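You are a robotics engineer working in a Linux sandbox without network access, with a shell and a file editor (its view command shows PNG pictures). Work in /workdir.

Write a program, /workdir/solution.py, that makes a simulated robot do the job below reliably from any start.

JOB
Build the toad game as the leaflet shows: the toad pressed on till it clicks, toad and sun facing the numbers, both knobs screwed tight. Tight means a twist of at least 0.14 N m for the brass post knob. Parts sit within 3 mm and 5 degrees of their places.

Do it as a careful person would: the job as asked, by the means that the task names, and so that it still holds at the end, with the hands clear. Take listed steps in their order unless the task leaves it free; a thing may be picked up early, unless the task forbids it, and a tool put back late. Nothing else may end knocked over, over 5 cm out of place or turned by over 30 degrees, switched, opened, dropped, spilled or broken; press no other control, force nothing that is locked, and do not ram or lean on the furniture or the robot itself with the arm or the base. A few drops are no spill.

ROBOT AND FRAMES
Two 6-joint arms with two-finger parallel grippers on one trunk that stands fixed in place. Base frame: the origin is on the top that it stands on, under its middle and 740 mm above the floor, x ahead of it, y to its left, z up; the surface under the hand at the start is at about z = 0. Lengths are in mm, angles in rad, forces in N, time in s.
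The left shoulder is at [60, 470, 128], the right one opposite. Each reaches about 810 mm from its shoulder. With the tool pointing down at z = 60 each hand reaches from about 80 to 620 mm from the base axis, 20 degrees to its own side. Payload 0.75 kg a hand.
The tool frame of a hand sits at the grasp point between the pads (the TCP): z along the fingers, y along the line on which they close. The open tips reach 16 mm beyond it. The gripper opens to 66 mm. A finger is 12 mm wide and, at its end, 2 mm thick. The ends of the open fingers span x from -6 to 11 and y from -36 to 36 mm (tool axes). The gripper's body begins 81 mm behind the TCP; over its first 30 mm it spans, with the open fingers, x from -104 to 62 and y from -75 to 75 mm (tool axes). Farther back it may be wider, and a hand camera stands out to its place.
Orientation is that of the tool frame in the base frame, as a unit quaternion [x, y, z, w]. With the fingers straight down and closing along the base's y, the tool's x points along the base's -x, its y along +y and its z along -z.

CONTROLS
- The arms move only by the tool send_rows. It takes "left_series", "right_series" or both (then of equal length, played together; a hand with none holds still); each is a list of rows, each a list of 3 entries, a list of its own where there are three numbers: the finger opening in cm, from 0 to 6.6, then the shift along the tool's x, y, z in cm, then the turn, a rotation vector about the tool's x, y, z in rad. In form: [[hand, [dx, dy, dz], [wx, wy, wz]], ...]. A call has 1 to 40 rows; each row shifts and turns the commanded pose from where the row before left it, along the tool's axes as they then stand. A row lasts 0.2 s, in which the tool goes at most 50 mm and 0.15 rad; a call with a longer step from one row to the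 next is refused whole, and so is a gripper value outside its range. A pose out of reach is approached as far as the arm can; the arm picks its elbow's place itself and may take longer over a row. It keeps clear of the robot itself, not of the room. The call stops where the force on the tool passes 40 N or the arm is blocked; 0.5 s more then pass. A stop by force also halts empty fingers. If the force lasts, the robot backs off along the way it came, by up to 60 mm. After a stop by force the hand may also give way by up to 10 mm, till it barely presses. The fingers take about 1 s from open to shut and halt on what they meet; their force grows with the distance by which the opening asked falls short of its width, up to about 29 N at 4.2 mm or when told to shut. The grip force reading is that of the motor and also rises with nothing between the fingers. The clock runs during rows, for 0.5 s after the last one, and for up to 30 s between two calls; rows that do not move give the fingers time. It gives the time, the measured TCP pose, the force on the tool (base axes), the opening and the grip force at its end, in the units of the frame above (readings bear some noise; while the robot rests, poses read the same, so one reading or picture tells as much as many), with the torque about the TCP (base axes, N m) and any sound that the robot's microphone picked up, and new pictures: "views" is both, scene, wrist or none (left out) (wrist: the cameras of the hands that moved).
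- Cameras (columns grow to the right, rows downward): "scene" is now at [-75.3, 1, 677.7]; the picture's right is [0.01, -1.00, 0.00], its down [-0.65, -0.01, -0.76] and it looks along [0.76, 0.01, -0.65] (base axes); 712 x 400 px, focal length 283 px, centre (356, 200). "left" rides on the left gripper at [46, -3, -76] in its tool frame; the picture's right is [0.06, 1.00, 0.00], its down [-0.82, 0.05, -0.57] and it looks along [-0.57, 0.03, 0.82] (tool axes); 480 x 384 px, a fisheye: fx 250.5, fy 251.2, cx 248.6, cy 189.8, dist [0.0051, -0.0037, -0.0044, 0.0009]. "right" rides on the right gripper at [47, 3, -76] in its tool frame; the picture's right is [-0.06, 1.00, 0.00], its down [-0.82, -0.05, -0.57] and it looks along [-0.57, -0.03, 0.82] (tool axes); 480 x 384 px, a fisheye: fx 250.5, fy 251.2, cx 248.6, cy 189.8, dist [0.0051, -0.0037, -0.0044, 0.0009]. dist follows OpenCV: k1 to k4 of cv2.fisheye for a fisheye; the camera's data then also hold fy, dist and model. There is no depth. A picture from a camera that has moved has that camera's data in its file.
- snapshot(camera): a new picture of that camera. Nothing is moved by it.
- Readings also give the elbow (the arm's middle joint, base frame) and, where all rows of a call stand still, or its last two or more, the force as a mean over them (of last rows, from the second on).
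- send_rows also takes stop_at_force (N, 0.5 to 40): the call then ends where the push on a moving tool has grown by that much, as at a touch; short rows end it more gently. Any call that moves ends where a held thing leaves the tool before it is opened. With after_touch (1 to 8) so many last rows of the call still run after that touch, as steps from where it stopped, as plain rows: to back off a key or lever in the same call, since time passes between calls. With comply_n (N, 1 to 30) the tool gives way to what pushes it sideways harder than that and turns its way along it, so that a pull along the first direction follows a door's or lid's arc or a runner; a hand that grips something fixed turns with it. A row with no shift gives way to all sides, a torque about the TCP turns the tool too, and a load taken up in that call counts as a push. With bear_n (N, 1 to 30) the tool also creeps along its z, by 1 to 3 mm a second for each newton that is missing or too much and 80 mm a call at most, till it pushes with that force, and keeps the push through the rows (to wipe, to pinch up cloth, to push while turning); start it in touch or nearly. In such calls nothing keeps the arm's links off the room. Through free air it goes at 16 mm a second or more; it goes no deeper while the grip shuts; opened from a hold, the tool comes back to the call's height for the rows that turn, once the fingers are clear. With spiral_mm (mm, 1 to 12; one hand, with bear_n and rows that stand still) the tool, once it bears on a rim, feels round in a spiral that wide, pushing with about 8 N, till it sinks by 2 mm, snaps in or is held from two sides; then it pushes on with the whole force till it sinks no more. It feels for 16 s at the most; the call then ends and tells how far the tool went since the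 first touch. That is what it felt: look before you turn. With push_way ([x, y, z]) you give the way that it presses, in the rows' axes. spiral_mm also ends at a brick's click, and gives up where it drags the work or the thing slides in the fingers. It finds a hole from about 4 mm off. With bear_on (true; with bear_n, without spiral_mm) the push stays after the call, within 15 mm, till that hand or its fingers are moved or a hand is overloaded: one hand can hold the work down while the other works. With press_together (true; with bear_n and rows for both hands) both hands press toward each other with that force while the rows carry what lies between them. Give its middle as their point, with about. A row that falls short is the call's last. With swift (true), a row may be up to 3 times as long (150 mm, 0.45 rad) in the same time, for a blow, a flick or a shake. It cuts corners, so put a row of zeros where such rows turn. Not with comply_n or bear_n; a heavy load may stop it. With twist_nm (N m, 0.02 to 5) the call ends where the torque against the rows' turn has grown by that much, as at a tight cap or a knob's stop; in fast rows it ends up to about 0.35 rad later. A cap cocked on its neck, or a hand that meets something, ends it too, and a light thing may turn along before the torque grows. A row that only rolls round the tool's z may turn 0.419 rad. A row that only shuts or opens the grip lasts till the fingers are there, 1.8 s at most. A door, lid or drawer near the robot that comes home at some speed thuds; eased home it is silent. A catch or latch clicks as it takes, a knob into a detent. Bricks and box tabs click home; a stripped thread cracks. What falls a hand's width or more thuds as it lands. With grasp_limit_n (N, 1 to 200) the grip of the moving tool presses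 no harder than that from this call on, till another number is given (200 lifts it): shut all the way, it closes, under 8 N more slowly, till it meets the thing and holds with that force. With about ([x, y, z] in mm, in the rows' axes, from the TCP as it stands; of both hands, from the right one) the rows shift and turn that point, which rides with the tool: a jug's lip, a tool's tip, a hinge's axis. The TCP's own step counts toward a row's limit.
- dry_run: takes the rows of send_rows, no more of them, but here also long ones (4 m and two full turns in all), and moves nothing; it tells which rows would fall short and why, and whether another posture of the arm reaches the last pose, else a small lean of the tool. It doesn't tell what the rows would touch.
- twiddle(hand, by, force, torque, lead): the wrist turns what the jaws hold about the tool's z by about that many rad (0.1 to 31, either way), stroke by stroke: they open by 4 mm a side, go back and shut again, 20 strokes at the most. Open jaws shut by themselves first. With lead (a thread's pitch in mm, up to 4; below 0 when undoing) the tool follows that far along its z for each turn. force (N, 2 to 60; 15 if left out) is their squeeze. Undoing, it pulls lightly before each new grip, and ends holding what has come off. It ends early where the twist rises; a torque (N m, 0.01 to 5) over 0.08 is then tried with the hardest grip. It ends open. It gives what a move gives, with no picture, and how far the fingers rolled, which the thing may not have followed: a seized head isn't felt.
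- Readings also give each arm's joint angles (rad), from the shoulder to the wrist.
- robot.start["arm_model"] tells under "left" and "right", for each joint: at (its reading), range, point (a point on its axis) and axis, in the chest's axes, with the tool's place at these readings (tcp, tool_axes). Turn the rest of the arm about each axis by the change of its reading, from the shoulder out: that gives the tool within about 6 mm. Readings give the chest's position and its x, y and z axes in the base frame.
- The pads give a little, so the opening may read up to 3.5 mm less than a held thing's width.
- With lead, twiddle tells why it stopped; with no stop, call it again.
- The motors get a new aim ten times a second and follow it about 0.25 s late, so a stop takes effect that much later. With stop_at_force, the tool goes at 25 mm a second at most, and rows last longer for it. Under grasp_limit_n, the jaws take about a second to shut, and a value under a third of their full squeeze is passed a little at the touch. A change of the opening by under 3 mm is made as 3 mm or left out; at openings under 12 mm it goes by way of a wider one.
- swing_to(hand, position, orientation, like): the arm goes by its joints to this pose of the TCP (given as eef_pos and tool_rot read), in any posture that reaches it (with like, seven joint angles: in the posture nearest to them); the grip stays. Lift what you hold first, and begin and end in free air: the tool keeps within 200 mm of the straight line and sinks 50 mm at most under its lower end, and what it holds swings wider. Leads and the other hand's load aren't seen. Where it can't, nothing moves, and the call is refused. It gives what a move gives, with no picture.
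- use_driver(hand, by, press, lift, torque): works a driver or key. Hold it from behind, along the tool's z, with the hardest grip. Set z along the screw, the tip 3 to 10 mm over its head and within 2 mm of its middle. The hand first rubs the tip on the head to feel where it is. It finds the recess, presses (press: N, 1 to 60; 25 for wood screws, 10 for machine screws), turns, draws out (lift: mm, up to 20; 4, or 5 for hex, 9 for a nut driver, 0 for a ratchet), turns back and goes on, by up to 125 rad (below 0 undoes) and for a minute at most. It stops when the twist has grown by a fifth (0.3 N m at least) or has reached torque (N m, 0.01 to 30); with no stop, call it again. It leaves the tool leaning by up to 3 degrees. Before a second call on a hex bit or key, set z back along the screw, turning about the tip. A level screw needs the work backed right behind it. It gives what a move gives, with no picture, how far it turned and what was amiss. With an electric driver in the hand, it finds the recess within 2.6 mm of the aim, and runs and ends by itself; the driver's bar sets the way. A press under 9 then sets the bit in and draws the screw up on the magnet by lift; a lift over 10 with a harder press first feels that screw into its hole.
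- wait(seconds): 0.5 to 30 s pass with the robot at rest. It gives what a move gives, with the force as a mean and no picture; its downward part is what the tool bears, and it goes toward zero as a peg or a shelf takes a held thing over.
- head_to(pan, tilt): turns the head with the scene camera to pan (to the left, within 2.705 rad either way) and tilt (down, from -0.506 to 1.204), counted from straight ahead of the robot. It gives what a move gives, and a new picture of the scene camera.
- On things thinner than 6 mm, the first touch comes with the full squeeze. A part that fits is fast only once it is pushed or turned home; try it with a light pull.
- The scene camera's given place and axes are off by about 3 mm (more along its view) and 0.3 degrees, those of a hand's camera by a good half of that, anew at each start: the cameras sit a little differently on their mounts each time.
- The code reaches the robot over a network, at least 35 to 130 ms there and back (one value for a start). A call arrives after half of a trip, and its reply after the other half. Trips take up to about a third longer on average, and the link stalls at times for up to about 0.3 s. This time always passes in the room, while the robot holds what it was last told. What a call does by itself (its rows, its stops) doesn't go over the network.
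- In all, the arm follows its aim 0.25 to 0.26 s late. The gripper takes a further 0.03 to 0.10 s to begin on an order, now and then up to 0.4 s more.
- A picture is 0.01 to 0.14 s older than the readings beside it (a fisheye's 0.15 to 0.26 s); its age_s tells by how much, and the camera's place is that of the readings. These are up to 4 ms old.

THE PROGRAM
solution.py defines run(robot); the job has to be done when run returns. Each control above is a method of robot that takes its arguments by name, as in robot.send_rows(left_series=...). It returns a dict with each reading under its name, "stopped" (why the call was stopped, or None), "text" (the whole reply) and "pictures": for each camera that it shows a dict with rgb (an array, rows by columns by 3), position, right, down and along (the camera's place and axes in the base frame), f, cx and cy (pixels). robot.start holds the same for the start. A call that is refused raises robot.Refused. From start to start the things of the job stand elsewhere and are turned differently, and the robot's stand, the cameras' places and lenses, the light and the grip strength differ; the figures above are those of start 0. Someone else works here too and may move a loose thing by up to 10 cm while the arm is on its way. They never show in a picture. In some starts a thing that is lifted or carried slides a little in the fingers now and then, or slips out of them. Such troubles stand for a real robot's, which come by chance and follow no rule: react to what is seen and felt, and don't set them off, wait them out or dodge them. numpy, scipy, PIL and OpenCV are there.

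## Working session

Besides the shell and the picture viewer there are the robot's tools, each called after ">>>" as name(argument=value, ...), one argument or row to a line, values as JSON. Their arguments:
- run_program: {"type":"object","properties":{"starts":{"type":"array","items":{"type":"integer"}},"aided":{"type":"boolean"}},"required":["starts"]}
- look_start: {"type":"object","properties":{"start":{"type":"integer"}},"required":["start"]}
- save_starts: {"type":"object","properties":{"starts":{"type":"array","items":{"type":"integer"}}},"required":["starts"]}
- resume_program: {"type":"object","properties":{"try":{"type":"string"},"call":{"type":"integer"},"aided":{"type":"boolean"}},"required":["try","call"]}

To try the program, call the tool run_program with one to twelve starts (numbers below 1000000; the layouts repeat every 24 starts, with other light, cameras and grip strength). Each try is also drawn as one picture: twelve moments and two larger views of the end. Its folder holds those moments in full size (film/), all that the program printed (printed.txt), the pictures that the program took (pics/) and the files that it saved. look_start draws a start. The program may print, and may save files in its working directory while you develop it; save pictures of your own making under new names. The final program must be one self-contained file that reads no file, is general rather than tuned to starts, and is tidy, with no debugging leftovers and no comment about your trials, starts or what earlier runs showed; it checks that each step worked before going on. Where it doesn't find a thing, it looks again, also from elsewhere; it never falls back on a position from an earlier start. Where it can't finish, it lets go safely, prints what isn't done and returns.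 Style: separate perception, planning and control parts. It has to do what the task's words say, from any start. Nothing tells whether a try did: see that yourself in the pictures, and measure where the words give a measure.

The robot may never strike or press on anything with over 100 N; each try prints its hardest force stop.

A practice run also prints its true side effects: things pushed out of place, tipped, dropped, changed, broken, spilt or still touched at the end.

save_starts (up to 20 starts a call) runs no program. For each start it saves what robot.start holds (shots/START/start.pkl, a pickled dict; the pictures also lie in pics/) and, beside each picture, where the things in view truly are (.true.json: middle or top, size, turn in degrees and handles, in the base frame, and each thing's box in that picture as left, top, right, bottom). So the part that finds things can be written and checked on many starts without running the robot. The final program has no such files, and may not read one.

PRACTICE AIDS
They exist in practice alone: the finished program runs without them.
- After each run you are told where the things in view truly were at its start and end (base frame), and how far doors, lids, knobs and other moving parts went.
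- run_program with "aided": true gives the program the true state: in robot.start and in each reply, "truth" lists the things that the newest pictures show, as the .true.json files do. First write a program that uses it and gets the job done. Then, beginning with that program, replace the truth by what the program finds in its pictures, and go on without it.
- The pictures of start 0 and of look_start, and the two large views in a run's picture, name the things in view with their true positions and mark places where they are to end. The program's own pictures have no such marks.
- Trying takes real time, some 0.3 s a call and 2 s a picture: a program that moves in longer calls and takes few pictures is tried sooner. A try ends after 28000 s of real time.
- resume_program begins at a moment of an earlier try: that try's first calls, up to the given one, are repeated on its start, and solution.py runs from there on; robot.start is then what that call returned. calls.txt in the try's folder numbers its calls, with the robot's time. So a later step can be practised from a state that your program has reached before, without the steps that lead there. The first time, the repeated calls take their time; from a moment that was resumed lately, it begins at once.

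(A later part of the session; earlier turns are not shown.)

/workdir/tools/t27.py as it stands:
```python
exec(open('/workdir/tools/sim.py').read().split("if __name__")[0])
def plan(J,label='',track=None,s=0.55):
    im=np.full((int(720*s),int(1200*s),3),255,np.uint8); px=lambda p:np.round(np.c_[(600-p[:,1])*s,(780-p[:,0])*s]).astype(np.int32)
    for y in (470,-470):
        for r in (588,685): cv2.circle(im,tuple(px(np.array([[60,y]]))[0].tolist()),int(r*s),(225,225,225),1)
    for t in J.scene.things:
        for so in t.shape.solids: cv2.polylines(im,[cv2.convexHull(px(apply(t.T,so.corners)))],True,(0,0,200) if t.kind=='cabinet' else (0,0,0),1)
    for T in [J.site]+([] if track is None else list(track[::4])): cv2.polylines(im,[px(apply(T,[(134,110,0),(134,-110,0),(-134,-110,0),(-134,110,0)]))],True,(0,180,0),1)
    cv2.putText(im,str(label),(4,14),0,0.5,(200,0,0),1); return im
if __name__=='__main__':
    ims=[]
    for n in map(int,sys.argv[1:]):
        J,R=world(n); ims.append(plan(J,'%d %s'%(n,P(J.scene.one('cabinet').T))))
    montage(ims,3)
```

```bash
cd /workdir; cat src/h_station.py src/j_job.py
```

```text
# =============================================================================
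# CONTROL: the arms and cameras
# =============================================================================
class Arm:
    """One arm: its readings, what is believed of its true pose, and what it holds.

    The true pose follows from the read joint angles, their constant errors, and a drift that holds
    near the posture in which it was last seen. Postures are true joint angles.
    """
    SAG = 1e-3 * np.array([0, 19, 8, 0, 1, 0])
    FRICTION = 1e-3 * np.array([3.0, 13, 9, 4.2, 4.5, 3.5])
    DRIFT_MM, DRIFT_DEG, DRIFT_REACH, DRIFT_SHARED = 2.0, 0.5, 350.0, 45.0

    def __init__(self, side, start):
        self.side = side
        self.linkage = Linkage(np.add(start["chest position"], start["arm_model"][side]["point"][1]))
        self.errors = [Link(np.eye(4)) for _ in JOINT_AXES]
        self.picture, self.commanded, self.adrift = Picture(start["pictures"][side]), self.reported(start), True
        self.nominal_mount = inv(self.commanded) @ self.picture.reported
        self.mount, self.drift = Link(self.nominal_mount), Link(np.eye(4))
        self.lags = np.array([self.SAG + self.FRICTION, self.SAG - self.FRICTION])
        self.read, self.drift_origin, self.anchor = np.zeros(6), np.zeros(6), (np.zeros(6), np.eye(4))
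        self.asked, self.load, self._blinds = OPEN, None, {}
        self.note(start)

    def reported(self, reply):
        return pose(Rotation.from_quat(reply[self.side + "_tool_rot"]).as_matrix(), reply[self.side + "_eef_pos"])

    def note(self, reply):
        self.opening, self.force = reply[self.side + "_grip_width"], np.array(reply[self.side + "_force"])
        self.twist = -self.reported(reply)[:3, 2] @ reply[self.side + "_ft_torque"]
        self.note_pose(self.reported(reply))

    def note_pose(self, T):
        read = self.linkage.joints(T, limited=False)
        if joint_distance(read, self.read) < 0.15:
            return
        drift, self.read = self.drift_at(read + self.offsets), read
        if joint_distance(self.posture, self.drift_origin) > self.DRIFT_SHARED:
            self.drift, self.drift_origin = Link(drift), self.posture
        joints = [Link(length @ turn(axis, angle)) for length, axis, angle in zip(self.linkage.lengths, JOINT_AXES, self.linkage.signs * read)]
        self.chain = [*itertools.chain(*zip(joints, self.errors)), Link(shift(z=HAND)), self.drift]

    @property
    def offsets(self):
        return self.linkage.signs * [rotvec(link.T) @ axis for link, axis in zip(self.errors, JOINT_AXES)]

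    @property
    def posture(self):
        return self.read + self.offsets

    @property
    def T(self):
        return chain_pose(self.chain)

    def _kept(self, posture):
        return math.exp(-(joint_distance(posture, self.anchor[0]) / self.DRIFT_REACH) ** 2)

    def drift_at(self, posture):
        if self.drift.covariance.any():
            self.anchor = (self.posture, self.drift.T)
        return blend(np.eye(4), self.anchor[1], self._kept(posture))

    @property
    def free(self):
        doubt = math.sqrt(1 - 0.85 * self._kept(self.posture) ** 2) if not self.drift.covariance.any() else 1.0
        return {self.drift: (self.DRIFT_MM * doubt, self.DRIFT_DEG * doubt)}

    def posture_for(self, T):
        """The posture that brings the tool truly to a pose."""
        rough = self.linkage.joints(T, limited=False)
        return self.linkage.joints(T @ inv(self.drift_at(rough)), limited=False)

    def figure(self, without=()):
        opening = max(self.opening, self.asked)
        if self.load is None or self.load in without:
            return Figure(self.linkage, opening)
        return Figure(self.linkage, opening, self.load.shape, self.load.in_hand)

    def items(self):
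        hand = hand_shape(2 * round(self.opening / 2))
        return [Item(UPPER_ARM_SHAPE, self.chain[:4]), Item(FOREARM_SHAPE, self.chain[:6]), Item(hand, self.chain)]

    def blind(self):
        """Where the fingers stand in the picture of the hand's camera."""
        key = round(self.opening)
        if key not in self._blinds:
            fingers = Item(Shape(finger_solids(key), 8.0), [])
            depth = View(self.picture, [self.mount]).depth_map([fingers], step=2)
            self._blinds[key] = cv2.dilate(np.isfinite(depth).astype(np.uint8), np.ones((9, 9), np.uint8))
        return self._blinds[key]

    def commands(self, postures):
        """The poses to command so that the joints, which lag by their friction, pass through these postures."""
        lag = self.read - self.linkage.joints(self.commanded, limited=False)
        rest, self.ways, course = self.read, np.zeros(6), []
        for goal in postures - self.offsets:
            moving = np.abs(goal - rest) * JOINT_WEIGHT > 0.15
            self.ways = np.where(moving, np.sign(goal - rest), self.ways)
            lag = np.where(moving, np.where(goal > rest, self.lags[1], self.lags[0]), lag)
            rest = np.where(moving, goal, rest)
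            course.append(rest - lag)
        return self.linkage.tool(np.array(course))

    def learn(self, goal):
        """Corrects the joints' lags by how far a free move has missed its goal."""
        miss = np.clip(self.posture - goal, -0.012, 0.012)
        self.lags += 0.5 * miss * np.array([self.ways < 0, self.ways > 0])


def eased(effort):
    """The shares of a move that are done after each row, for a move that would take so many rows at full pace."""
    count = max(1, math.floor(effort))
    while True:
        k = np.arange(count)
        speeds = np.minimum(1, np.minimum(k + 1, count - k) / 3)
        if speeds.sum() >= effort:
            return np.cumsum(speeds) / speeds.sum()
        count += 1


class Station:
    """The robot: it plays motions and takes views."""
    MM_PER_RAD, CALM_S = 290.0, 0.5

    def __init__(self, robot, scene):
        self.robot, self.scene = robot, scene
        self.arms = [Arm(side, robot.start) for side in ("left", "right")]
        self.head, self.whites, self.swaying, self.sounds = Link(np.eye(4)), {}, False, ""

    def order(self, control, **arguments):
        """Calls a control of the robot and notes its readings."""
        try:
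            reply = getattr(self.robot, control)(**arguments)
        except self.robot.Refused as refusal:
            raise Trouble(f"the robot refused {control}: {refusal}") from None
        self.swaying = True
        self.sounds += "".join(line for line in reply["text"].splitlines() if line.startswith("heard"))
        for arm in self.arms:
            arm.note(reply)
        return reply

    def check_loads(self):
        """Notices when the fingers have lost what they held."""
        for arm in self.arms:
            thing = arm.load
            if thing is not None and thing.held and thing.carrier.arm is arm and arm.opening < 0.4 * thing.carrier.width:
                self.scene.forget(thing)
                arm.load = None
                raise Trouble(f"the {thing.kind} slipped out of the {arm.side} hand")

    def look(self, arm=None):
        """A view through a hand's camera, or through the scene camera."""
        camera = "scene" if arm is None else arm.side
        if self.swaying or any(other.load for other in self.arms):
            self.order("wait", seconds=self.CALM_S)
            self.swaying = False
            self.check_loads()
        picture = Picture(self.robot.snapshot(camera=camera)["pictures"][camera])
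        if arm is not None:
            arm.note_pose(picture.reported @ inv(arm.nominal_mount))
        items = [thing.as_now() for thing in self.scene.things]
        items += [item for other in self.arms if other is not arm for item in other.items()]
        if arm is None:
            view = View(picture, [Link(picture.reported), Link(self.head.T)], items)
            view.free = {view.chain[1]: (1.0, 0.1)}
        else:
            view = View(picture, arm.chain + [arm.mount], items, arm.blind(), arm.free)
        picture.white = self.whites.get(camera, picture.white)
        self.scene.balance(view)
        self.whites[camera] = picture.white
        return view

    def play(self, courses, **options):
        """Commands the arms through poses, one a row if they are near enough; returns why they stopped short, if they did."""
        def steps(arm, poses):
            return np.round([step_between(A, B) for A, B in zip([arm.commanded, *poses], poses)], 9)

        def rows_needed(step):
            return int(max(norm(step[:3]) / 49, norm(step[3:]) / (0.147 if step[:5].any() else 0.415))) + 1

        counts = np.max([[rows_needed(step) for step in steps(arm, course)] for arm, course in courses.items()], axis=0)
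        series = {arm: steps(arm, [blend(A, B, (k + 1) / count) for A, B, count in zip([arm.commanded, *course], course, counts)
                                   for k in range(count)]) for arm, course in courses.items()}
        for first in range(0, counts.sum(), 40):
            rows = {arm.side + "_series": [[arm.asked / 10, (step[:3] / 10).tolist(), step[3:].tolist()] for step in rows[first:first + 40]]
                    for arm, rows in series.items()}
            reply = self.order("send_rows", **rows, **options)
            if reply["stopped"]:
                break
        for arm, course in courses.items():
            arm.commanded, arm.adrift = (arm.reported(reply), True) if reply["stopped"] else (course[-1], arm.adrift)
        self.check_loads()
        return reply["stopped"]

    def roll(self, arm, angle, pace, **options):
        """Turns a hand about its own axis, at a pace in rad a row; returns why it stopped short, if it did."""
        angles = np.linspace(0, angle, math.ceil(abs(angle) / pace) + 1)[1:]
        return self.play({arm: arm.commanded @ turn(EZ, angles)}, **options)

    def recentre(self, arm):
        """Makes the commanded pose known again; the hand has to be in free air."""
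        goal = arm.read - arm.SAG
        T = arm.linkage.tool(goal)
        arm.adrift = False
        self.order("swing_to", hand=arm.side, position=T[:3, 3].tolist(), like=np.insert(goal, 2, 0).tolist(),
                   orientation=Rotation.from_matrix(T[:3, :3]).as_quat().tolist())
        arm.commanded = T

    def follow(self, paths, pace=32.0, free=True, **options):
        """Moves the arms along closely spaced postures, at a pace in mm a row; returns why they stopped short."""
        efforts = []
        for arm, path in paths.items():
            tools = arm.linkage.tool(path)
            angles = Rotation.from_matrix((inv(tools[:-1]) @ tools[1:])[:, :3, :3]).magnitude()
            efforts += [np.linalg.norm(np.diff(tools[:, :3, 3], axis=0), axis=1), angles * self.MM_PER_RAD]
        marks = np.r_[0, np.cumsum(np.max(efforts, axis=0) + 1e-6)] / pace
        times = eased(marks[-1]) * marks[-1]
        courses = {arm: arm.commands(np.array([np.interp(times, marks, joint) for joint in path.T]).T) for arm, path in paths.items()}
        stopped = self.play(courses, **options)
        for arm, path in paths.items() if free and not stopped else ():
            arm.learn(path[-1])
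        return stopped

    def line(self, arm, T):
        """Postures along which the tool goes straight from where it is to a pose."""
        distance, angle = gap_between(arm.T, T)
        start, goal = arm.linkage.tool(arm.posture), arm.linkage.tool(arm.posture_for(T))
        shares = np.linspace(0, 1, 2 + int(max(distance, angle * self.MM_PER_RAD) / 5))
        return arm.linkage.joints(np.array([blend(start, goal, share) for share in shares]), limited=False)

    def settle(self, arm, T, point=PAD, tolerance=0.5, tries=4):
        """Brings the tool straight to a pose, and corrects till a point of it is there; returns by how much it misses."""
        for attempt in range(tries + 1):
            miss = max(norm(apply(arm.T, point) - apply(T, point)), 60 * gap_between(arm.T, T)[1])
            if miss < tolerance or attempt == tries:
                return miss
            if self.follow({arm: self.line(arm, T)}, pace=16.0):
                raise Trouble(f"the {arm.side} hand met something")

    def relax(self, arm):
        """Takes the strain off a hand that presses on something, without moving it."""
        if arm.adrift:
            self.recentre(arm)
        else:
            self.play({arm: [arm.linkage.tool(arm.read - arm.SAG)]})

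    def bear(self, arm, force, rows=10, **options):
        """Pushes straight down with a force."""
        self.play({arm: [arm.commanded] * rows}, bear_n=force, push_way=(-arm.T[2, :3]).tolist(), **options)
        arm.adrift = True

    def set_fingers(self, arms, opening):
        for arm in arms:
            arm.asked = opening
        self.play({arm: [arm.commanded] for arm in arms})
# =============================================================================
# THE JOB
# =============================================================================
class Job:
    """The leaflet's steps in their order, each tried again when something goes wrong."""
    ATTEMPTS = 8

    def __init__(self, station, planner):
        self.scene, self.station, self.planner = station.scene, station, planner
        self.scout, self.hauler, self.fitter, self.fastener = (skills(station, planner) for skills in (Scout, Hauler, Fitter, Fastener))
        self.parts, self.site, self.unfastened = [], None, None
        self.open_places = {step.kind: list(step.places) for step in STEPS}

    def persist(self, action, *arguments):
        """Tries an action till it works; after each trouble the hands are taken clear first."""
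        for attempt in range(self.ATTEMPTS):
            try:
                for arm in sorted(self.station.arms, key=lambda arm: arm.load is not None) if attempt else ():
                    self.fitter.withdraw(arm)
                return action(*arguments)
            except Trouble as trouble:
                print(f"Trouble: {trouble}.")
        raise Trouble("there were too many troubles with one step")

    def survey(self):
        self.parts = self.scout.survey()
        self.site = self.planner.work_site()

    def set_cabinet(self):
        self.scout.check_table()
        self.hauler.place_cabinet(self.site)

    def choose(self, step):
        """The part and the place of a step that are easiest to bring together now."""
        loose = [part for part in self.parts if part.kind == step.kind and not part.link.pinned]
        for part in loose:
            if part not in self.scene.things:
                self.scout.find_again(part)
        base, places = self.scene.one(step.base), self.open_places[step.kind]
        pairs = list(itertools.product([part for part in loose if part.held] or loose, places))
        if len(pairs) == 1:
            return pairs[0]
        return min(pairs, key=lambda pair: Router(self.planner, pair[0], base.T @ pair[1], step.lips[0]).cost())

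    def put_in(self, step):
        """Puts one more part of a step into its place and lets go of it."""
        distance, angle = gap_between(self.scene.one("cabinet").T, self.site)
        if (distance > 25 or angle > 10 * DEG) and not any(arm.load for arm in self.station.arms):
            self.hauler.place_cabinet(self.site)
        part, place = self.choose(step)
        self.station.sounds = ""
        spot = self.fitter.bring(part, step, place)
        if step.kind == "knob":
            self.fastener.start_knob(part, spot)
        else:
            self.fitter.let_go(part.carrier.arm, spot)
            self.fitter.check_seat(part, spot)
        self.unfastened = part, spot, place

    def build_in(self, step):
        """Builds in one more part of a step; a part that is in its place already only has to be made fast."""
        self.scout.check_table()
        if self.unfastened is None or self.unfastened[0] not in self.scene.things:
            self.unfastened = None
            self.put_in(step)
        part, spot, place = self.unfastened
        if step.kind == "toad":
            self.fastener.press_toad(part)
        elif step.kind == "knob":
            self.fastener.screw(part, spot)
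        self.open_places[step.kind] = [other for other in self.open_places[step.kind] if other is not place]
        self.unfastened = None

    def build(self):
        self.persist(self.survey)
        self.persist(self.set_cabinet)
        for step in STEPS:
            while self.open_places[step.kind]:
                self.persist(self.build_in, step)

    def clear_hands(self):
        """Sets down what is held, and takes both arms aside."""
        for arm in self.station.arms:
            self.fitter.withdraw(arm)
            if arm.load is not None:
                self.fitter.rest(arm.load, self.planner.free_spot(arm))
        for arm in self.station.arms:
            self.fitter.park(arm)


def run(robot):
    station = Station(robot, Scene())
    job = Job(station, Planner(station.scene, station.arms))
    for action in (job.build, functools.partial(job.persist, job.clear_hands)):
        try:
            action()
        except Trouble as trouble:
            print(f"Stopped: {trouble}.")
    undone = [f"{len(places)} x {kind}" for kind, places in job.open_places.items() if places]
    print("Not done: " + ", ".join(undone) + "." if undone else "The toad game is built.")
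```

```bash
cd /workdir; cat src/i_skills.py
```

```text
# =============================================================================
# CONTROL: skills, which join planning, motion and looking
# =============================================================================
class Skills:
    """The moves that all skills build on."""

    def __init__(self, station, planner):
        self.station, self.planner, self.scene, self.arms = station, planner, station.scene, station.arms

    def travel(self, arm, goal, make_room=True):
        """Takes an arm to a posture by a free path; the other arm is parked if it is in the way."""
        if arm.adrift:
            self.station.recentre(arm)
        path = self.planner.path(arm, goal)
        if path is None and make_room:
            self.park(self.planner.other(arm))
            path = self.planner.path(arm, goal)
        if path is None:
            raise Trouble(f"the {arm.side} arm finds no free path")
        if self.station.follow({arm: np.vstack([joint_line(a, b) for a, b in zip(path, path[1:])])}):
            raise Trouble(f"the {arm.side} arm was stopped on its way")

    def park(self, arm):
        rest = arm.linkage.joints(shift(300, arm.linkage.shoulder[1], 240) @ turn(EY, math.pi))
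        if joint_distance(rest, arm.posture) > 30:
            self.travel(arm, rest, make_room=False)

    def glide_to(self, arm, T, pace=16.0):
        if self.station.follow({arm: self.station.line(arm, T)}, pace):
            raise Trouble(f"the {arm.side} hand met something")

    def open_wide(self, arm):
        """Takes the fingers of an empty hand out of its camera's way."""
        if arm.load is None and arm.asked < OPEN and self.planner.obstacles(arm).clearance(Figure(arm.linkage, OPEN), arm.posture)[0] > 4:
            self.station.set_fingers([arm], OPEN)

    def let_go(self, arm, spot=None):
        """Opens a hand and draws it back; its load stays on a spot, or with the other hand."""
        thing, arm.load = arm.load, None
        if spot is not None:
            thing.pass_to(spot.base, LEANING)
        self.station.relax(arm)
        self.station.set_fingers([arm], min(max(arm.asked, arm.opening + 14 * (arm.asked == 0)), OPEN))
        self.glide_to(arm, arm.T @ shift(z=-BACK_OFF))

    def withdraw(self, arm):
        """Takes a hand out from among the things, after something has gone wrong."""
        if arm.load is not None:
            self.station.relax(arm)
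            if self.planner.obstacles().clearance(arm.figure(), arm.posture)[0] < 8:
                self.glide_to(arm, moved(arm.T, self.planner.rise(arm) * EZ), pace=8.0)
        elif arm.asked == 0 or self.planner.obstacles(arm).clearance(arm.figure(), arm.posture)[0] < 12:
            self.let_go(arm)


class Scout(Skills):
    """Finds the things."""
    HEAD_TILT = 0.93

    def survey(self):
        """Finds the large things, learns the robot's own errors from them, and looks for the small ones; returns all parts."""
        views = self.calibrate(self.overview())
        parts = self.scene.all("deck", *RACKS)
        for kinds in (("toad", "wheel", "knob", "knob"), ("bridge", "bridge")):
            area, things = HAUNTS[kinds[0]], [Thing(kind) for kind in kinds]
            near = [view for view in views if view.shows_well(self.scene.spots(*area, 20)).mean() > 0.2]
            for thing in self.seek(things, area, near):
                thing.put(shift(*np.mean(area, axis=1)))
            parts += things
        return parts

    def overview(self):
        """Finds the large things in a view of the scene camera; if that fails, with the arms aside and the head turned otherwise."""
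        for pan, tilt in ((0.0, 0.0), (0.0, -0.08), (0.12, 0.05), (-0.12, 0.05)):
            self.station.order("head_to", pan=pan, tilt=self.HEAD_TILT + tilt)
            view = self.station.look()
            try:
                self.scene.find_large_things(view)
                return view
            except Trouble as trouble:
                print(f"Trouble: {trouble}.")
            for arm in self.arms:
                self.travel(arm, arm.linkage.joints(shift(250, arm.linkage.shoulder[1], 340) @ turn(EY, math.pi)))
        raise Trouble("the large things were not found")

    def calibrate(self, overview):
        """Finds the errors of the joint readings and of the cameras' places from views of the large things."""
        views, cabinet = [overview], self.scene.one("cabinet")
        loose = {thing.link: FLAT for thing in self.scene.all(*FURNITURE)}
        loose[overview.chain[1]] = (4.0, 0.4)
        for arm, tray in zip(self.arms, self.scene.all("board tray") + self.scene.all("deck")):
            loose.update({link: (1e-3, 3 * axis + 1e-4) for link, axis in zip(arm.errors, JOINT_AXES)})
            loose[arm.mount] = (1.8, 0.2)
            visited = []
            for landmark in (cabinet, cabinet, cabinet, tray, tray):
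                visited.append(self.planner.viewpoint(arm, [landmark], (250, 300), 48, unlike=visited, tries=12))
                self.travel(arm, visited[-1])
                view = self.station.look(arm)
                view.free = {arm.drift: (arm.DRIFT_MM, arm.DRIFT_DEG)}
                arm.drift.set(np.eye(4))
                if self.scene.orient(view, landmark, arm.drift, 9 if len(visited) < 4 else 5) > 0.6:
                    views.append(view)
                    if landmark is cabinet:
                        self.scene.locate(cabinet, views[1:], combos(cabinet.T, turns(EZ, 180)), SETTLED, keep=2)
                    self.scene.refine(views, COARSE_FIT[2:], loose)
            if sum(arm.mount in view.chain for view in views) < 3:
                raise Trouble(f"the {arm.side} hand's camera does not show the things as expected")
        self.station.head.set(overview.chain[1].T)
        return views

    def seek(self, things, area, views=(), fallen=False, looks=4):
        """Looks over an area, from more and more places, till some things are found; returns those that are not."""
        views, missing, unseen = list(views), list(things), self.scene.spots(*area, 20)
        for _ in range(looks):
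            for view in views:
                unseen = unseen[~view.shows_well(unseen)]
            unseen = unseen if len(unseen) > 5 else self.scene.spots(*area, 20)
            arm = self.arms[int(unseen[:, 1].mean() < 0)]
            posture = self.planner.outlook(arm, unseen)
            if posture is None or not missing:
                break
            self.open_wide(arm)
            self.travel(arm, posture)
            views.append(self.station.look(arm))
            self.scene.refine(views[-1:], COARSE_FIT)
            missing = [thing for thing in missing if not self.scene.search(thing, views, self.scene.spots(*area, 5), fallen)]
        return missing

    def find_again(self, thing):
        """Looks for a lost thing round the place where it was last, and then all over the table."""
        near = np.clip(thing.middle[:2, None] + (-130, 130), TABLE[:, :1], TABLE[:, 1:])
        tiles = itertools.product(*(zip(cuts, cuts[1:]) for cuts in (np.linspace(*TABLE[0], 3), np.linspace(*TABLE[1], 5))))
        areas = [near, *sorted(tiles, key=lambda tile: norm(np.mean(tile, axis=1) - thing.middle[:2]))]
        for k, area in enumerate(areas):
            if not self.seek([thing], area, [] if thing.kind in SMALL else [self.station.look()], True, 2 if k else 4):
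                return
        raise Trouble(f"the {thing.kind} was not found")

    def check_table(self):
        """Makes sure that the large things stand where they are thought to, and finds those again that do not."""
        def doubtful(view):
            self.scene.refine([view], COARSE_FIT)
            return [thing for thing in self.scene.all(*FURNITURE, "leaflet") if self.scene.evidence([view], thing)[0] < 0.5]

        if doubtful(self.station.look()):
            for arm in self.arms:
                self.park(arm)
            view = self.station.look()
            for thing in doubtful(view):
                if not self.scene.find_near(thing, view) and thing.kind == "cabinet":
                    raise Trouble("the cabinet was lost from sight")


class Hauler(Skills):
    """Slides the cabinet over the table."""

    def drag(self, track, grips):
        """Slides the cabinet along a track by two of its posts."""
        station, cabinet = self.station, self.scene.one("cabinet")
        hands = list(zip(self.arms, grips))
        station.set_fingers(self.arms, POST_OPENING)
        for arm, grip in hands:
            self.travel(arm, arm.posture_for(moved(cabinet.T @ grip, POST_RISE * EZ)))
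        views = [station.look(arm) for arm in self.arms]
        self.scene.refine(views, COARSE_FIT)
        if self.scene.evidence(views, cabinet)[0] < 0.55:
            return
        for rise in (POST_RISE / 2 + 8, 0):
            if station.follow({arm: np.linspace(arm.posture, arm.posture_for(moved(cabinet.T @ grip, rise * EZ)), 8) for arm, grip in hands}, 12):
                raise Trouble("a hand met the cabinet")
        station.set_fingers(self.arms, 0)
        if all(17 < arm.opening < 30 for arm in self.arms):
            holds = [inv(track[0]) @ arm.linkage.tool(arm.posture) for arm in self.arms]
            station.follow({arm: arm.linkage.joints(track @ hold, limited=False) for arm, hold in zip(self.arms, holds)}, 16, free=False)
            ends = [arm.linkage.tool(arm.posture) @ inv(hold) for arm, hold in zip(self.arms, holds)]
            middle = blend(*ends, 0.5)
            cabinet.put(flat(*middle[:2, 3], yaw_of(middle)))
        station.set_fingers(self.arms, POST_OPENING)
        station.follow({arm: np.linspace(arm.posture, arm.posture_for(moved(arm.T, POST_RISE * EZ)), 8) for arm in self.arms}, 16)

    def place_cabinet(self, goal):
        """Slides the cabinet to a pose, in as many pulls as that takes."""
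        cabinet = self.scene.one("cabinet")
        for _ in range(7):
            distance, angle = gap_between(cabinet.T, goal)
            if distance < 9 and angle < 4 * DEG:
                return
            self.drag(*self.planner.next_pull(goal))
            view = self.station.look()
            if not self.scene.find_near(cabinet, view):
                raise Trouble("the cabinet was lost from sight")
            self.scene.refine([view], COARSE_FIT, {thing.link: FLAT for thing in self.scene.all(*FURNITURE)})
        raise Trouble("the cabinet did not come to its place")


class Fitter(Skills):
    """Takes the parts and builds them in."""

    def check_sight(self, thing, views):
        """Fits a thing, and what is round it, to new views; it must show about where it is thought to be."""
        self.scene.refine(views, COARSE_FIT)
        if thing.held and self.scene.evidence(views, thing)[0] < 0.75:
            self.scene.find_in_hand(thing, views)
            self.scene.refine(views)
        edges, colours = self.scene.evidence(views, thing)
        return edges > 0.5 and edges + 0.5 * colours > 0.72

    def miss(self, thing, what):
        """The trouble with a thing that was not there to be taken; one that lies about counts as lost."""
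        if not thing.held:
            self.scene.forget(thing)
        return Trouble(f"the {thing.kind} {what}")

    def take(self, thing, hold):
        """Closes a hand on a thing, looking at it twice on the way in."""
        arm, grasp, station, views = hold.arm, hold.grasp, self.station, []
        station.set_fingers([arm], grasp.gape)
        self.travel(arm, arm.posture_for(thing.T @ grasp.pose @ shift(z=-BACK_OFF)))
        for back in (22, 0):
            views.append(station.look(arm))
            if not self.check_sight(thing, views) or not self.scene.evidence(views[-1:], thing)[0] > 0.4:
                raise self.miss(thing, "is not where it was")
            station.settle(arm, thing.T @ grasp.pose @ shift(z=-back), tolerance=1.5 if back else 0.8, tries=1 if back else 3)
        station.set_fingers([arm], 0)
        if not 0.7 * grasp.width - 1.2 < arm.opening < grasp.width + 7:
            station.set_fingers([arm], max(grasp.gape, min(arm.opening + 8, OPEN)))
            self.let_go(arm)
            raise self.miss(thing, "was not gripped")
        aside = (arm.T @ shift(y=apply(inv(arm.T) @ thing.T @ grasp.pose, PAD)[1]))[:3, 3] - arm.T[:3, 3]
        thing.put(moved(thing.T, -aside))
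        thing.pass_to(Grip(arm), FAST)
        arm.load = thing

    def lift(self, arm):
        """Raises a hand straight up, till what it holds is clear of everything."""
        self.glide_to(arm, moved(arm.T, self.planner.rise(arm) * EZ))
        self.check_sight(arm.load, [self.station.look(arm)])

    def lower(self, thing, T, pace=4.0):
        """Lets a held thing down slowly, to where it may touch."""
        arm = thing.carrier.arm
        thing.carrier.renew()
        if self.station.follow({arm: self.station.line(arm, T)}, pace, free=False):
            raise Trouble(f"the {thing.kind} was stopped on its way down")

    def rest(self, thing, ground):
        """Sets a held thing down."""
        arm = thing.carrier.arm
        self.travel(arm, arm.posture_for(ground.tool(thing, LIFT)))
        self.check_sight(thing, [self.station.look(arm)])
        self.station.settle(arm, ground.tool(thing, 8), tolerance=1.5, tries=2)
        self.lower(thing, ground.tool(thing, -2.5))
        self.let_go(arm, ground)
        thing.put(flat(*thing.T[:2, 3], yaw_of(thing.T), ground.T[2, 3]))
        self.scene.set_down(thing)

    def hand_over(self, thing, T, taker):
        giver = thing.carrier.arm
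        self.travel(giver, giver.posture_for(T @ inv(thing.in_hand)))
        self.take(thing, taker)
        self.let_go(giver)

    def observe(self, thing, spot, height, count=2):
        """Views of a held thing over its place: through its own hand's camera, and through the other's from so many sides."""
        arm = thing.carrier.arm
        watcher, views = self.planner.other(arm), [self.station.look(arm)]
        self.check_sight(thing, views)
        self.open_wide(watcher)
        for _ in range(count):
            known = sum(edge_information(view, thing) for view in views)
            posture = self.planner.watch_post(watcher, thing, apply(spot.T, height * EZ), [arm.posture_for(spot.tool(thing, 0))], known)
            if posture is not None:
                self.travel(watcher, posture, make_room=False)
                views.append(self.station.look(watcher))
                self.scene.refine(views, COARSE_FIT)
        if not self.check_sight(thing, views):
            raise Trouble(f"the {thing.kind} has shifted in the hand")
        if self.scene.evidence(views, spot.base)[0] < 0.45:
            raise Trouble(f"the {spot.base.kind} is not where it was")
        return views

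    def watch(self, thing, earlier=()):
        """Looks through both hands' cameras, and fits what shows to these and to earlier views; returns the views that hold."""
        views = [self.station.look(arm) for arm in self.arms]
        self.scene.refine([*earlier, *views], COARSE_FIT[1:])
        if not thing.held or self.scene.evidence(views, thing)[0] > 0.48:
            return [*earlier, *views]
        if not self.check_sight(thing, views):
            raise Trouble(f"the {thing.kind} has shifted in the hand")
        return views

    def aim(self, thing, spot, height, views, aside):
        """Brings a held thing to a height over its place, as the cameras see it; returns the views so far."""
        for _ in range(3):
            self.station.settle(thing.carrier.arm, spot.tool(thing, height, aside), tolerance=0.6, tries=3)
            views = self.watch(thing, views)
            if np.abs(spot.misses(thing)[:, :2] - aside[:2]).max() < 0.9:
                break
        return views

    def pass_lip(self, thing, spot, lip, views):
        """Lowers a held thing past a height at which it may catch; where it does, it is raised and aimed anew."""
        arm = thing.carrier.arm
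        for aside in np.vstack([np.zeros((2, 3)), np.c_[ring(0.9, 6), np.zeros(6)][[0, 3, 1, 4, 2, 5]]]):
            views = self.aim(thing, spot, lip + 3, views, aside)
            self.lower(thing, spot.tool(thing, lip - 7, aside))
            views = self.watch(thing)
            if spot.misses(thing)[:, 2].max() < lip - 3.5:
                return views
            self.glide_to(arm, spot.tool(thing, lip + 6), pace=8.0)
        raise Trouble(f"the {thing.kind} does not go in")

    def insert(self, thing, spot, lips):
        """Brings a held thing into its place, past the heights at which it may catch."""
        arm = thing.carrier.arm
        self.travel(arm, arm.posture_for(spot.tool(thing, lips[0] + 15)))
        views = self.observe(thing, spot, lips[0] + 5)
        for lip in lips:
            views = self.pass_lip(thing, spot, lip, views)
        self.lower(thing, spot.tool(thing, 3.0 if thing.kind == "knob" else -2.5), pace=6.0)

    def check_seat(self, thing, spot):
        """Looks whether a part that was let go sits in its place; it is then taken as built in."""
        views = self.watch(thing)
        self.scene.locate(thing, views, np.array([thing.T, spot.T]), LEANING, keep=2)
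        if not self.check_sight(thing, views):
            raise self.miss(thing, "is not where it was let go")
        misses = np.abs(spot.misses(thing))
        if misses[:, 2].max() > 3 or misses[:, :2].max() > 3.5:
            raise Trouble(f"the {thing.kind} does not sit in its place")
        thing.pin(Spot(spot.base, thing.T) if thing.kind == "wheel" else spot)

    def bring(self, thing, step, place):
        """Brings a part into its place, by whatever legs that takes, and still holds it; returns the spot."""
        base, last_way = self.scene.one(step.base), None
        for _ in range(12):
            route = Router(self.planner, thing, base.T @ place, step.lips[0]).route(last_way)
            spot = Spot(base if route.way == "fit" else self.scene.ground(route.target[None, :3, 3])[1][0], route.target)
            if not thing.held:
                self.take(thing, route.hold)
                self.lift(route.hold.arm)
                continue
            if route.way == "fit":
                self.insert(thing, spot, step.lips)
                return spot
            if route.way == "rest":
                self.rest(thing, spot)
            else:
                self.hand_over(thing, route.target, route.taker)
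            last_way = route.way
        raise Trouble(f"the {thing.kind} did not come to its place")


class Fastener(Skills):
    """Presses the toad on and screws the knobs down."""
    KNOB_GAPE, KNOB_GRIP_Z, THREAD_Z, TIGHT_NM = 38.0, 20.5, 6.0, 0.21

    def clicked(self):
        return any(word in self.station.sounds for word in ("snap", "click"))

    def press_toad(self, toad):
        """Presses on the toad's back with the fingertips till it clicks."""
        station = self.station
        arm, tool = self.planner.press_post(toad)
        station.set_fingers([arm], 24)
        self.travel(arm, arm.posture_for(toad.T @ shift(z=30) @ tool))
        self.scene.refine([station.look(arm)], COARSE_FIT)
        station.settle(arm, toad.T @ tool, tolerance=1.0)
        station.bear(arm, 30)
        for depth in (26, 34, 42):
            if not self.clicked():
                station.relax(arm)
                station.follow({arm: station.line(arm, moved(arm.T, -depth * EZ))}, 3.0, free=False)
        station.relax(arm)
        self.glide_to(arm, moved(arm.T, 35 * EZ))
        if not self.clicked():
            raise Trouble("the toad did not click")

    def start_knob(self, knob, spot):
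        """Gives a knob, which is held on its stud, a first turn about the stud, and opens the hand."""
        arm = knob.carrier.arm
        angles = np.linspace(0, min(self.planner.roll_room(arm, knob, self.KNOB_GAPE)[1], 1.6), 12)
        tools = spot.T @ turn(EZ, -angles) @ inv(spot.T) @ arm.commanded
        self.station.play({arm: tools[1:]}, twist_nm=0.12)
        arm.load = None
        knob.pass_to(spot.base, THREADED)
        knob.put(spot.T @ shift(z=self.THREAD_Z))
        self.station.relax(arm)
        self.station.set_fingers([arm], self.KNOB_GAPE)

    def tighten(self, arm):
        """Turns on in small steps; returns whether the twist rose to that of a tight knob, and stayed there."""
        self.station.relax(arm)
        readings = 0
        for _ in range(10):
            self.station.roll(arm, 0.03, 0.03)
            readings = readings + 1 if arm.twist > self.TIGHT_NM else 0
            if readings == 2:
                return True
        return False

    def stroke(self, arm, knob, spot, gently):
        """Turns the open hand back, grips a knob anew and turns it on; returns whether it became tight."""
        station = self.station
        station.roll(arm, -self.planner.roll_room(arm, knob, self.KNOB_GAPE)[0], 0.41)
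        views = [station.look(arm)]
        self.scene.refine(views, COARSE_FIT)
        if self.scene.evidence(views, knob)[0] < 0.4:
            self.scene.forget(knob)
            raise Trouble("the knob is not on its stud")
        height, down = spot.misses(knob)[0, 2], turn(EY, math.pi)
        station.settle(arm, knob.T @ flat(0, 0, yaw_of(inv(knob.T) @ arm.T @ down), self.KNOB_GRIP_Z) @ down, tolerance=1.2, tries=2)
        station.set_fingers([arm], 0)
        if not 20 < arm.opening < 30:
            raise Trouble("the knob was not gripped")
        station.relax(arm)
        if height > self.THREAD_Z - 0.5:
            station.play({arm: [arm.commanded @ shift(z=3)]})
        room = self.planner.roll_room(arm, knob, self.KNOB_GAPE)[1] - 0.3
        stopped = station.roll(arm, *((0.4, 0.04) if gently else (room, 0.3 if height > 3 else 0.15)), twist_nm=0.12)
        tight = bool(stopped) and self.tighten(arm)
        station.relax(arm)
        station.set_fingers([arm], self.KNOB_GAPE)
        return tight and height < 2.8

    def screw(self, knob, spot):
        """Screws a knob that stands on its stud down, till it has proved tight in two grips running."""
        arm = self.arms[int(spot.T[1, 3] < self.scene.one("cabinet").T[1, 3])]
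        self.park(self.planner.other(arm))
        if norm(apply(inv(knob.T), arm.T[:3, 3]) - self.KNOB_GRIP_Z * EZ) > 15:
            tools = combos(knob.T, shift(z=self.KNOB_GRIP_Z + BACK_OFF), turns(EZ, 30), turn(EY, math.pi))
            tool = tools[np.nanargmin(np.abs(arm.linkage.joints(tools)[:, 5]))]
            self.station.set_fingers([arm], self.KNOB_GAPE)
            self.travel(arm, arm.posture_for(tool))
            self.scene.refine([self.station.look(arm)], COARSE_FIT)
            self.glide_to(arm, tool @ shift(z=BACK_OFF - 6))
        tight = False
        for _ in range(14):
            was_tight, tight = tight, self.stroke(arm, knob, spot, gently=tight)
            if was_tight and tight:
                knob.pin(spot)
                return self.let_go(arm)
        raise Trouble("the knob did not become tight")
```

```bash
cd /workdir; cp -r src /tmp/src_bak3; cat tools/hook.py; cat tools/x_full.py; cat tools/t28.py; cat tools/all.sh
```

```text
# ---- development hooks
import builtins,pickle,time,sys,io,os,glob,json,traceback
np.set_printoptions(suppress=True,precision=2,linewidth=200)
G=globals(); DEV=dict(robot=None,calls=0,t=0.0,t0=time.time(),n=0,truth={},log=None)
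def log(*a):
    if DEV['log'] is None: DEV['log']=open('log.txt','a') if DEV['robot'] is not None else sys.stdout
    builtins.print('[%d %.0f %.0f]'%(DEV['calls'],DEV['t'],time.time()-DEV['t0']),*a,file=DEV['log'],flush=True)
class Pk(pickle.Pickler):
    def persistent_id(s,o):
        if isinstance(o,type) and G.get(o.__name__) is o and o.__module__==Scene.__module__: return ('g',o.__name__)
        if isinstance(o,Shape):
            for k,v in SHAPES.items():
                if v is o: return ('s',k)
            if o is UPPER_ARM_SHAPE: return ('g','UPPER_ARM_SHAPE')
            if o is FOREARM_SHAPE: return ('g','FOREARM_SHAPE')
            if len(o.solids)==9: return ('h',int(round(2*np.abs(o.solids[0].corners[:,1]).min())))
        if isinstance(o,Proxy): return ('r',)
class Upk(pickle.Unpickler):
    def persistent_load(s,p):
        return G[p[1]] if p[0]=='g' else SHAPES[p[1]] if p[0]=='s' else hand_shape(p[1]) if p[0]=='h' else DEV['robot']
def _pic_get(s): d=dict(s.__dict__); d['_maps']={}; d.pop('tone'); return d
def _pic_set(s,d): s.__dict__.update(d); s.tone=cv2.GaussianBlur(np.sqrt(s.rgb.astype(np.float32)/255+0.02),(0,0),0.6)
Picture.__getstate__=_pic_get; Picture.__setstate__=_pic_set
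def _view_get(s): d=dict(s.__dict__); d['blind']=(np.packbits(s.blind>0),s.blind.shape); return d
def _view_set(s,d): s.__dict__.update(d); s.blind=np.unpackbits(d['blind'][0])[:np.prod(d['blind'][1])].reshape(d['blind'][1])
View.__getstate__=_view_get; View.__setstate__=_view_set
def _arm_get(s): d=dict(s.__dict__); d['_blinds']={}; return d
Arm.__getstate__=_arm_get
def dump(name,o):
    with open(name+'.pkl','wb') as f: Pk(f).dump(o)
def load(name):
    with open(name if name.endswith('.pkl') else name+'.pkl','rb') as f: return Upk(f).load()
KN={'toad game cabinet':'cabinet','cream sun board':'sun board','red side board':'side board','pale divider':'divider','green deck':'deck','yellow paddle wheel':'wheel','chrome bridge':'bridge','brass toad':'toad','brass post knob':'knob','toad game leaflet':'leaflet'}
class Proxy:
    def __init__(s,r): s._r=r; s.start=r.start; s.Refused=r.Refused; DEV['robot']=s; s.last=r.start
    def __getattr__(s,name):
        f=getattr(s._r,name)
        def call(**k):
            DEV['calls']+=1
            r=f(**k); s.last=r
            if 't' in r: DEV['t']=r['t']
            if r.get('truth'): DEV['truth']=r['truth']
            if r.get('stopped') or name in('twiddle',) or any(w in r.get('text','').lower() for w in('heard',)): log('REPLY',name,r.get('stopped'),'|',[l for l in r['text'].split('\n') if not l.startswith(('left_','right_','chest','head','t:'))])
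            return r
        return call
def draw(view,s=2,gamma=0.75,roi=None,items=None,col=(0,255,255),blind=False):
    im=(255*(view.picture.rgb[:,:,::-1]/255.)**gamma).astype(np.uint8)
    if blind: im[view.blind>0,2]+=40
    im=cv2.resize(im,None,fx=s,fy=s,interpolation=cv2.INTER_CUBIC)
    for it in items if items is not None else [i for i in view.items if isinstance(i,Thing)]:
        idx,_=view.edges(it); u=np.round((view.pixels(apply(it.T,it.shape.point[idx]))+0.5)*s-0.5).astype(int)
        u=u[(u[:,0]>=0)&(u[:,1]>=0)&(u[:,0]<im.shape[1]-1)&(u[:,1]<im.shape[0]-1)]
        for dx in range(1+(s>3)):
            for dy in range(1+(s>3)): im[u[:,1]+dy,u[:,0]+dx]=col
    if roi is not None:
        x,y,w,h=[int(v) for v in roi]; o=np.zeros((h*s,w*s,3),np.uint8); x=max(x,0);y=max(y,0); c=im[y*s:(y+h)*s,x*s:(x+w)*s]; o[:c.shape[0],:c.shape[1]]=c; im=o
    return im
def montage(ims,cols,f='/workdir/view/a.png',labels=None):
    h=max(i.shape[0] for i in ims); w=max(i.shape[1] for i in ims); rows=(len(ims)+cols-1)//cols
    M=np.zeros((rows*h,cols*w,3),np.uint8)
    for k,i in enumerate(ims):
        M[k//cols*h:k//cols*h+i.shape[0],k%cols*w:k%cols*w+i.shape[1]]=i
        if labels: cv2.putText(M,str(labels[k]),(k%cols*w+4,k//cols*h+14),cv2.FONT_HERSHEY_SIMPLEX,0.5,(0,255,0),1)
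    cv2.imwrite(f,M)
def P(T): return '(%.1f %.1f %.1f | %.1f %.1f %.1f)'%(*T[:3,3],*Rotation.from_matrix(T[:3,:3]).as_euler('xyz',degrees=True))
def S(step): return '(%.2f %.2f %.2f | %.2f %.2f %.2f)'%(*step[:3],*(step[3:]/DEG))
def wrap_method(cls,name,after=None,before=None):
    f=cls.__dict__[name]; static=isinstance(f,staticmethod); f=f.__func__ if static else f
    def g(*a,**k):
        if before: before(*a,**k)
        r=f(*a,**k)
        if after: after(r,*a,**k)
        return r
    setattr(cls,name,staticmethod(g) if static else g)
def true_of(thing):
    c=[t for t in DEV['truth'].get('things',[]) if KN.get(t['name'],'tray') in thing.kind] if isinstance(DEV['truth'],dict) else [t for t in DEV['truth'] if KN.get(t['name'],'tray') in thing.kind]
    return min(c,key=lambda t:norm(np.subtract(t['centre'],thing.middle))) if c else None
def resume(robot,path):
    robot=Proxy(robot); J=load('/workdir/runs/'+path); DEV['calls']=int(path.split('/c')[-1]); DEV['t']=robot.start['t']
    if not isinstance(J,Job):
        J.station.__dict__.setdefault('sounds',''); J=Job(J.station,J.planner); J.parts=J.scene.all(*[s.kind for s in STEPS]); J.site=J.scene.one('cabinet').T
    DEV['J']=J
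    return J
def fresh(robot):
    st=Station(Proxy(robot),Scene()); DEV['J']=Job(st,Planner(st.scene,st.arms)); return DEV['J']
def truth():
    t=DEV['truth']; return t.get('things',[]) if isinstance(t,dict) else t
def TR(*kinds):
    for th in DEV['J'].scene.all(*kinds):
        t=true_of(th)
        if t: log('  true',th.kind,t['centre'],t['yaw'],t['tilt'],t['foot_top_z'],'believed',P(th.T),np.round(th.middle))
def mark(J): dump('c%d'%DEV['calls'],J); log('CHECKPOINT')
PICS=[]
def shot(v,label='',thing=None,size=None):
    im=draw(v,2,items=[i for i in v.items if isinstance(i,Thing) and i.kind!='leaflet']); cv2.putText(im,'%d %s'%(DEV['calls'],label),(4,16),0,0.55,(0,255,0),1); cv2.imwrite('v%03d.png'%DEV['calls'],im)
DEPTH={'divider':48,'deck':48,'toad':12,'wheel':10,'bridge':9,'sun board':40,'side board':40,'knob':12.5}

def MS(spot,th):
    d=spot.misses(th); return 'x %.1f..%.1f y %.1f..%.1f z %.1f..%.1f'%tuple(np.c_[d.min(0),d.max(0)].ravel())
def G2(g): return 'pad%s lean%.0f w%.0f'%(np.round(apply(g.pose,PAD)).astype(int),math.degrees(math.acos(np.clip(-g.pose[2,2],-1,1))),g.width)
CUR={}
def verbose():
    G['print']=lambda *a:(log('PRINT',*a),sys.stdout.write('[%d] '%DEV['calls']+' '.join(map(str,a))+'\n'))
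    wrap_method(Router,'route',lambda r,s,*a:log('ROUTE',s.thing.kind,r.hold.arm.side,r.way,'%.1f'%r.cost,G2(r.hold.grasp),P(r.target),r.taker and G2(r.taker.grasp)))
    wrap_method(Fitter,'insert',before=lambda s,th,spot,lips:CUR.update(spot=spot),after=lambda r,s,th,spot,lips:log('INSERTED',th.kind,MS(spot,th)))
    wrap_method(Fitter,'watch',before=lambda s,th,*a:CUR.update(pre=MS(CUR['spot'],th)),after=lambda r,s,th,*a:log('watch',CUR['pre'],'|',MS(CUR['spot'],th),np.round(s.scene.evidence(r[-2:],th),2)))
    wrap_method(Fitter,'observe',lambda r,s,th,spot,*a,**k:log('observed',len(r),MS(CUR['spot'],th),S(step_between(shift(*PAD),th.carrier.link.T)),np.round(s.scene.evidence(r,spot.base),2)))
    wrap_method(Fitter,'lower',lambda r,s,th,T,*a,**k:log('lowered',S(step_between(T,th.carrier.arm.T)),th.carrier.arm.force))
    wrap_method(Fitter,'check_sight',lambda r,s,th,views:(log('sight',th.kind,r,np.round(s.scene.evidence(views,th),2),P(th.T),MS(CUR['spot'],th) if CUR.get('seat') else ''),r or TR(th.kind)))
    wrap_method(Fitter,'check_seat',before=lambda *a:CUR.update(seat=1),after=lambda r,s,th,spot:(CUR.update(seat=0),TR(th.kind,'cabinet')))
    wrap_method(Scene,'find_in_hand',before=lambda s,th,v:CUR.update(ih=th.in_hand),after=lambda r,s,th,v:log('in hand',S(step_between(CUR['ih'],th.in_hand))))
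    wrap_method(Scene,'search',lambda r,s,th,views,*a:log('search',th.kind,r,P(th.T),np.round(s.evidence(views,th),2)))
    wrap_method(Scene,'find_near',lambda r,s,th,view:log('find_near',th.kind,r,P(th.T),np.round(s.evidence([view],th),2)))
    wrap_method(Planner,'next_pull',lambda r,s,goal:log('pull',len(r[0]),P(r[0][-1]),'goal',P(goal),'crowd %.0f'%s.crowding(r[0]).max(),[P(g) for g in r[1]]))
    wrap_method(Scout,'check_table',lambda r,s:log('table',[(t.kind,np.round(s.scene.evidence([VIEWS[-1][1]],t)[0],2).item()) for t in s.scene.all(*FURNITURE,'leaflet')]))
    wrap_method(Fastener,'stroke',lambda r,s,arm,k,spot,gently:(log('stroke',r,'%.1f'%spot.misses(k)[0,2],gently),TR('knob')))
    wrap_method(Fastener,'tighten',lambda r,s,arm:log('tighten',r,'%.2f'%arm.twist))
    wrap_method(Job,'survey',lambda r,s:TR(*SHAPES))
    wrap_method(Job,'persist',before=lambda s,action,*a:(log('=====',action.__name__,a and a[0].kind),action.__name__!='survey' and mark(s)))
    wrap_method(Station,'set_fingers',lambda r,s,arms,o:log('fingers',o,[a.opening for a in arms]) if o==0 else 0)
    def keep(r,s,*a): VIEWS.append((DEV['calls'],r)); flush(3)
    wrap_method(Station,'look',keep)
VIEWS=[]
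def flush(n=0):
    while len(VIEWS)>n:
        c,v=VIEWS.pop(0); dump('v%03d'%c,v); cv2.imwrite('v%03d.png'%c,LAST.pop(id(v)) if id(v) in LAST else v.picture.rgb[:,:,::-1])
LAST={}
def _rf(r,s,views,*a,**k):
    for c,v in VIEWS:
        if any(v is w for w in views):
            im=draw(v,2,items=[i for i in v.items if isinstance(i,Thing) and i.kind!='leaflet']); cv2.putText(im,str(c),(4,16),0,0.55,(0,255,0),1); LAST[id(v)]=im
wrap_method(Scene,'refine',_rf)
def guarded(f):
    def run(robot):
        try: f(robot)
        except Exception: log(traceback.format_exc()[-900:]); print('CRASH'); mark(DEV['J'])
        finally: flush()
    return run
def finish(J,skip=False):
    try:
        if not skip: J.build()
        else:
            for step in STEPS:
                while J.open_places[step.kind]: J.persist(J.build_in,step)
    except Trouble as e: print('Stopped',e)
    J.persist(J.clear_hands); print('open',{k:len(v) for k,v in J.open_places.items() if v},'calls',DEV['calls'],'t %.0f'%DEV['t'],'real %.0f'%(time.time()-DEV['t0']))
def pin_all(sc):
    for st in STEPS[:7]:
        for t in sc.all(st.kind):
            if t.carrier is not None and getattr(t.carrier,'kind','')==st.base:
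                b=sc.one(st.base); t.pin(Spot(b,b.T@min(st.places,key=lambda p:norm(p[:3,3]-t.link.T[:3,3]))))
verbose(); Job.ATTEMPTS=4
@guarded
def run(robot): finish(fresh(robot))
exec(open('/workdir/tools/t27.py').read().rsplit("if __name__",1)[0])
V=True; o=Router.route
def route(s,*a):
    try: return o(s,*a)
    except Trouble:
        if s.thing.kind!=sys.argv[2]: raise
        st,_=s.holds(s.thing.T,LIFT); su,_=s.holds(s.thing.T,LIFT,False); en,_=s.holds(s.goal,s.depth+15); en+=[awkwardness(s.thing.kind,g) for g in s.grasps]; R=s.rests()
        builtins.print('FAIL',s.thing.kind,P(s.thing.T),s.thing.held,'starts',np.isfinite(st).sum(1),np.isfinite(su).sum(1),'ends',np.isfinite(en).sum(1),'rests',len(R),len(s.grasps))
        raise
Router.route=route
wrap_method(Router,'route',lambda r,s,*a:s.thing.kind==sys.argv[2] and log('ROUTE',s.thing.kind,r.hold.arm.side,r.way,'%.1f'%r.cost,G2(r.hold.grasp),P(r.target),r.taker and G2(r.taker.grasp)))
J,R=world(int(sys.argv[1])); cab=J.scene.one('cabinet'); cab.put(J.site)
for st in STEPS:
    if st.kind==sys.argv[2]: break
    for t,p in zip(J.scene.all(st.kind),st.places): b=J.scene.one(st.base); t.pin(Spot(b,b.T@p))
try:
    while J.open_places[st.kind]: J.persist(J.build_in,st)
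except Trouble: pass
(python3 tools/sim.py $(seq 0 2 23) > /tmp/s1.txt 2>&1 &  python3 tools/sim.py $(seq 1 2 23) > /tmp/s2.txt 2>&1; wait); cat /tmp/s1.txt /tmp/s2.txt | sort -n | sed -E 's/(room[0-9.]+ )(room[0-9.]+ )+/\1../g; s/pull[0-9]+\/c[0-9]+ //g; s/Trouble: there is no way to bring the/NOWAY/g; s/ to its place//g'
```

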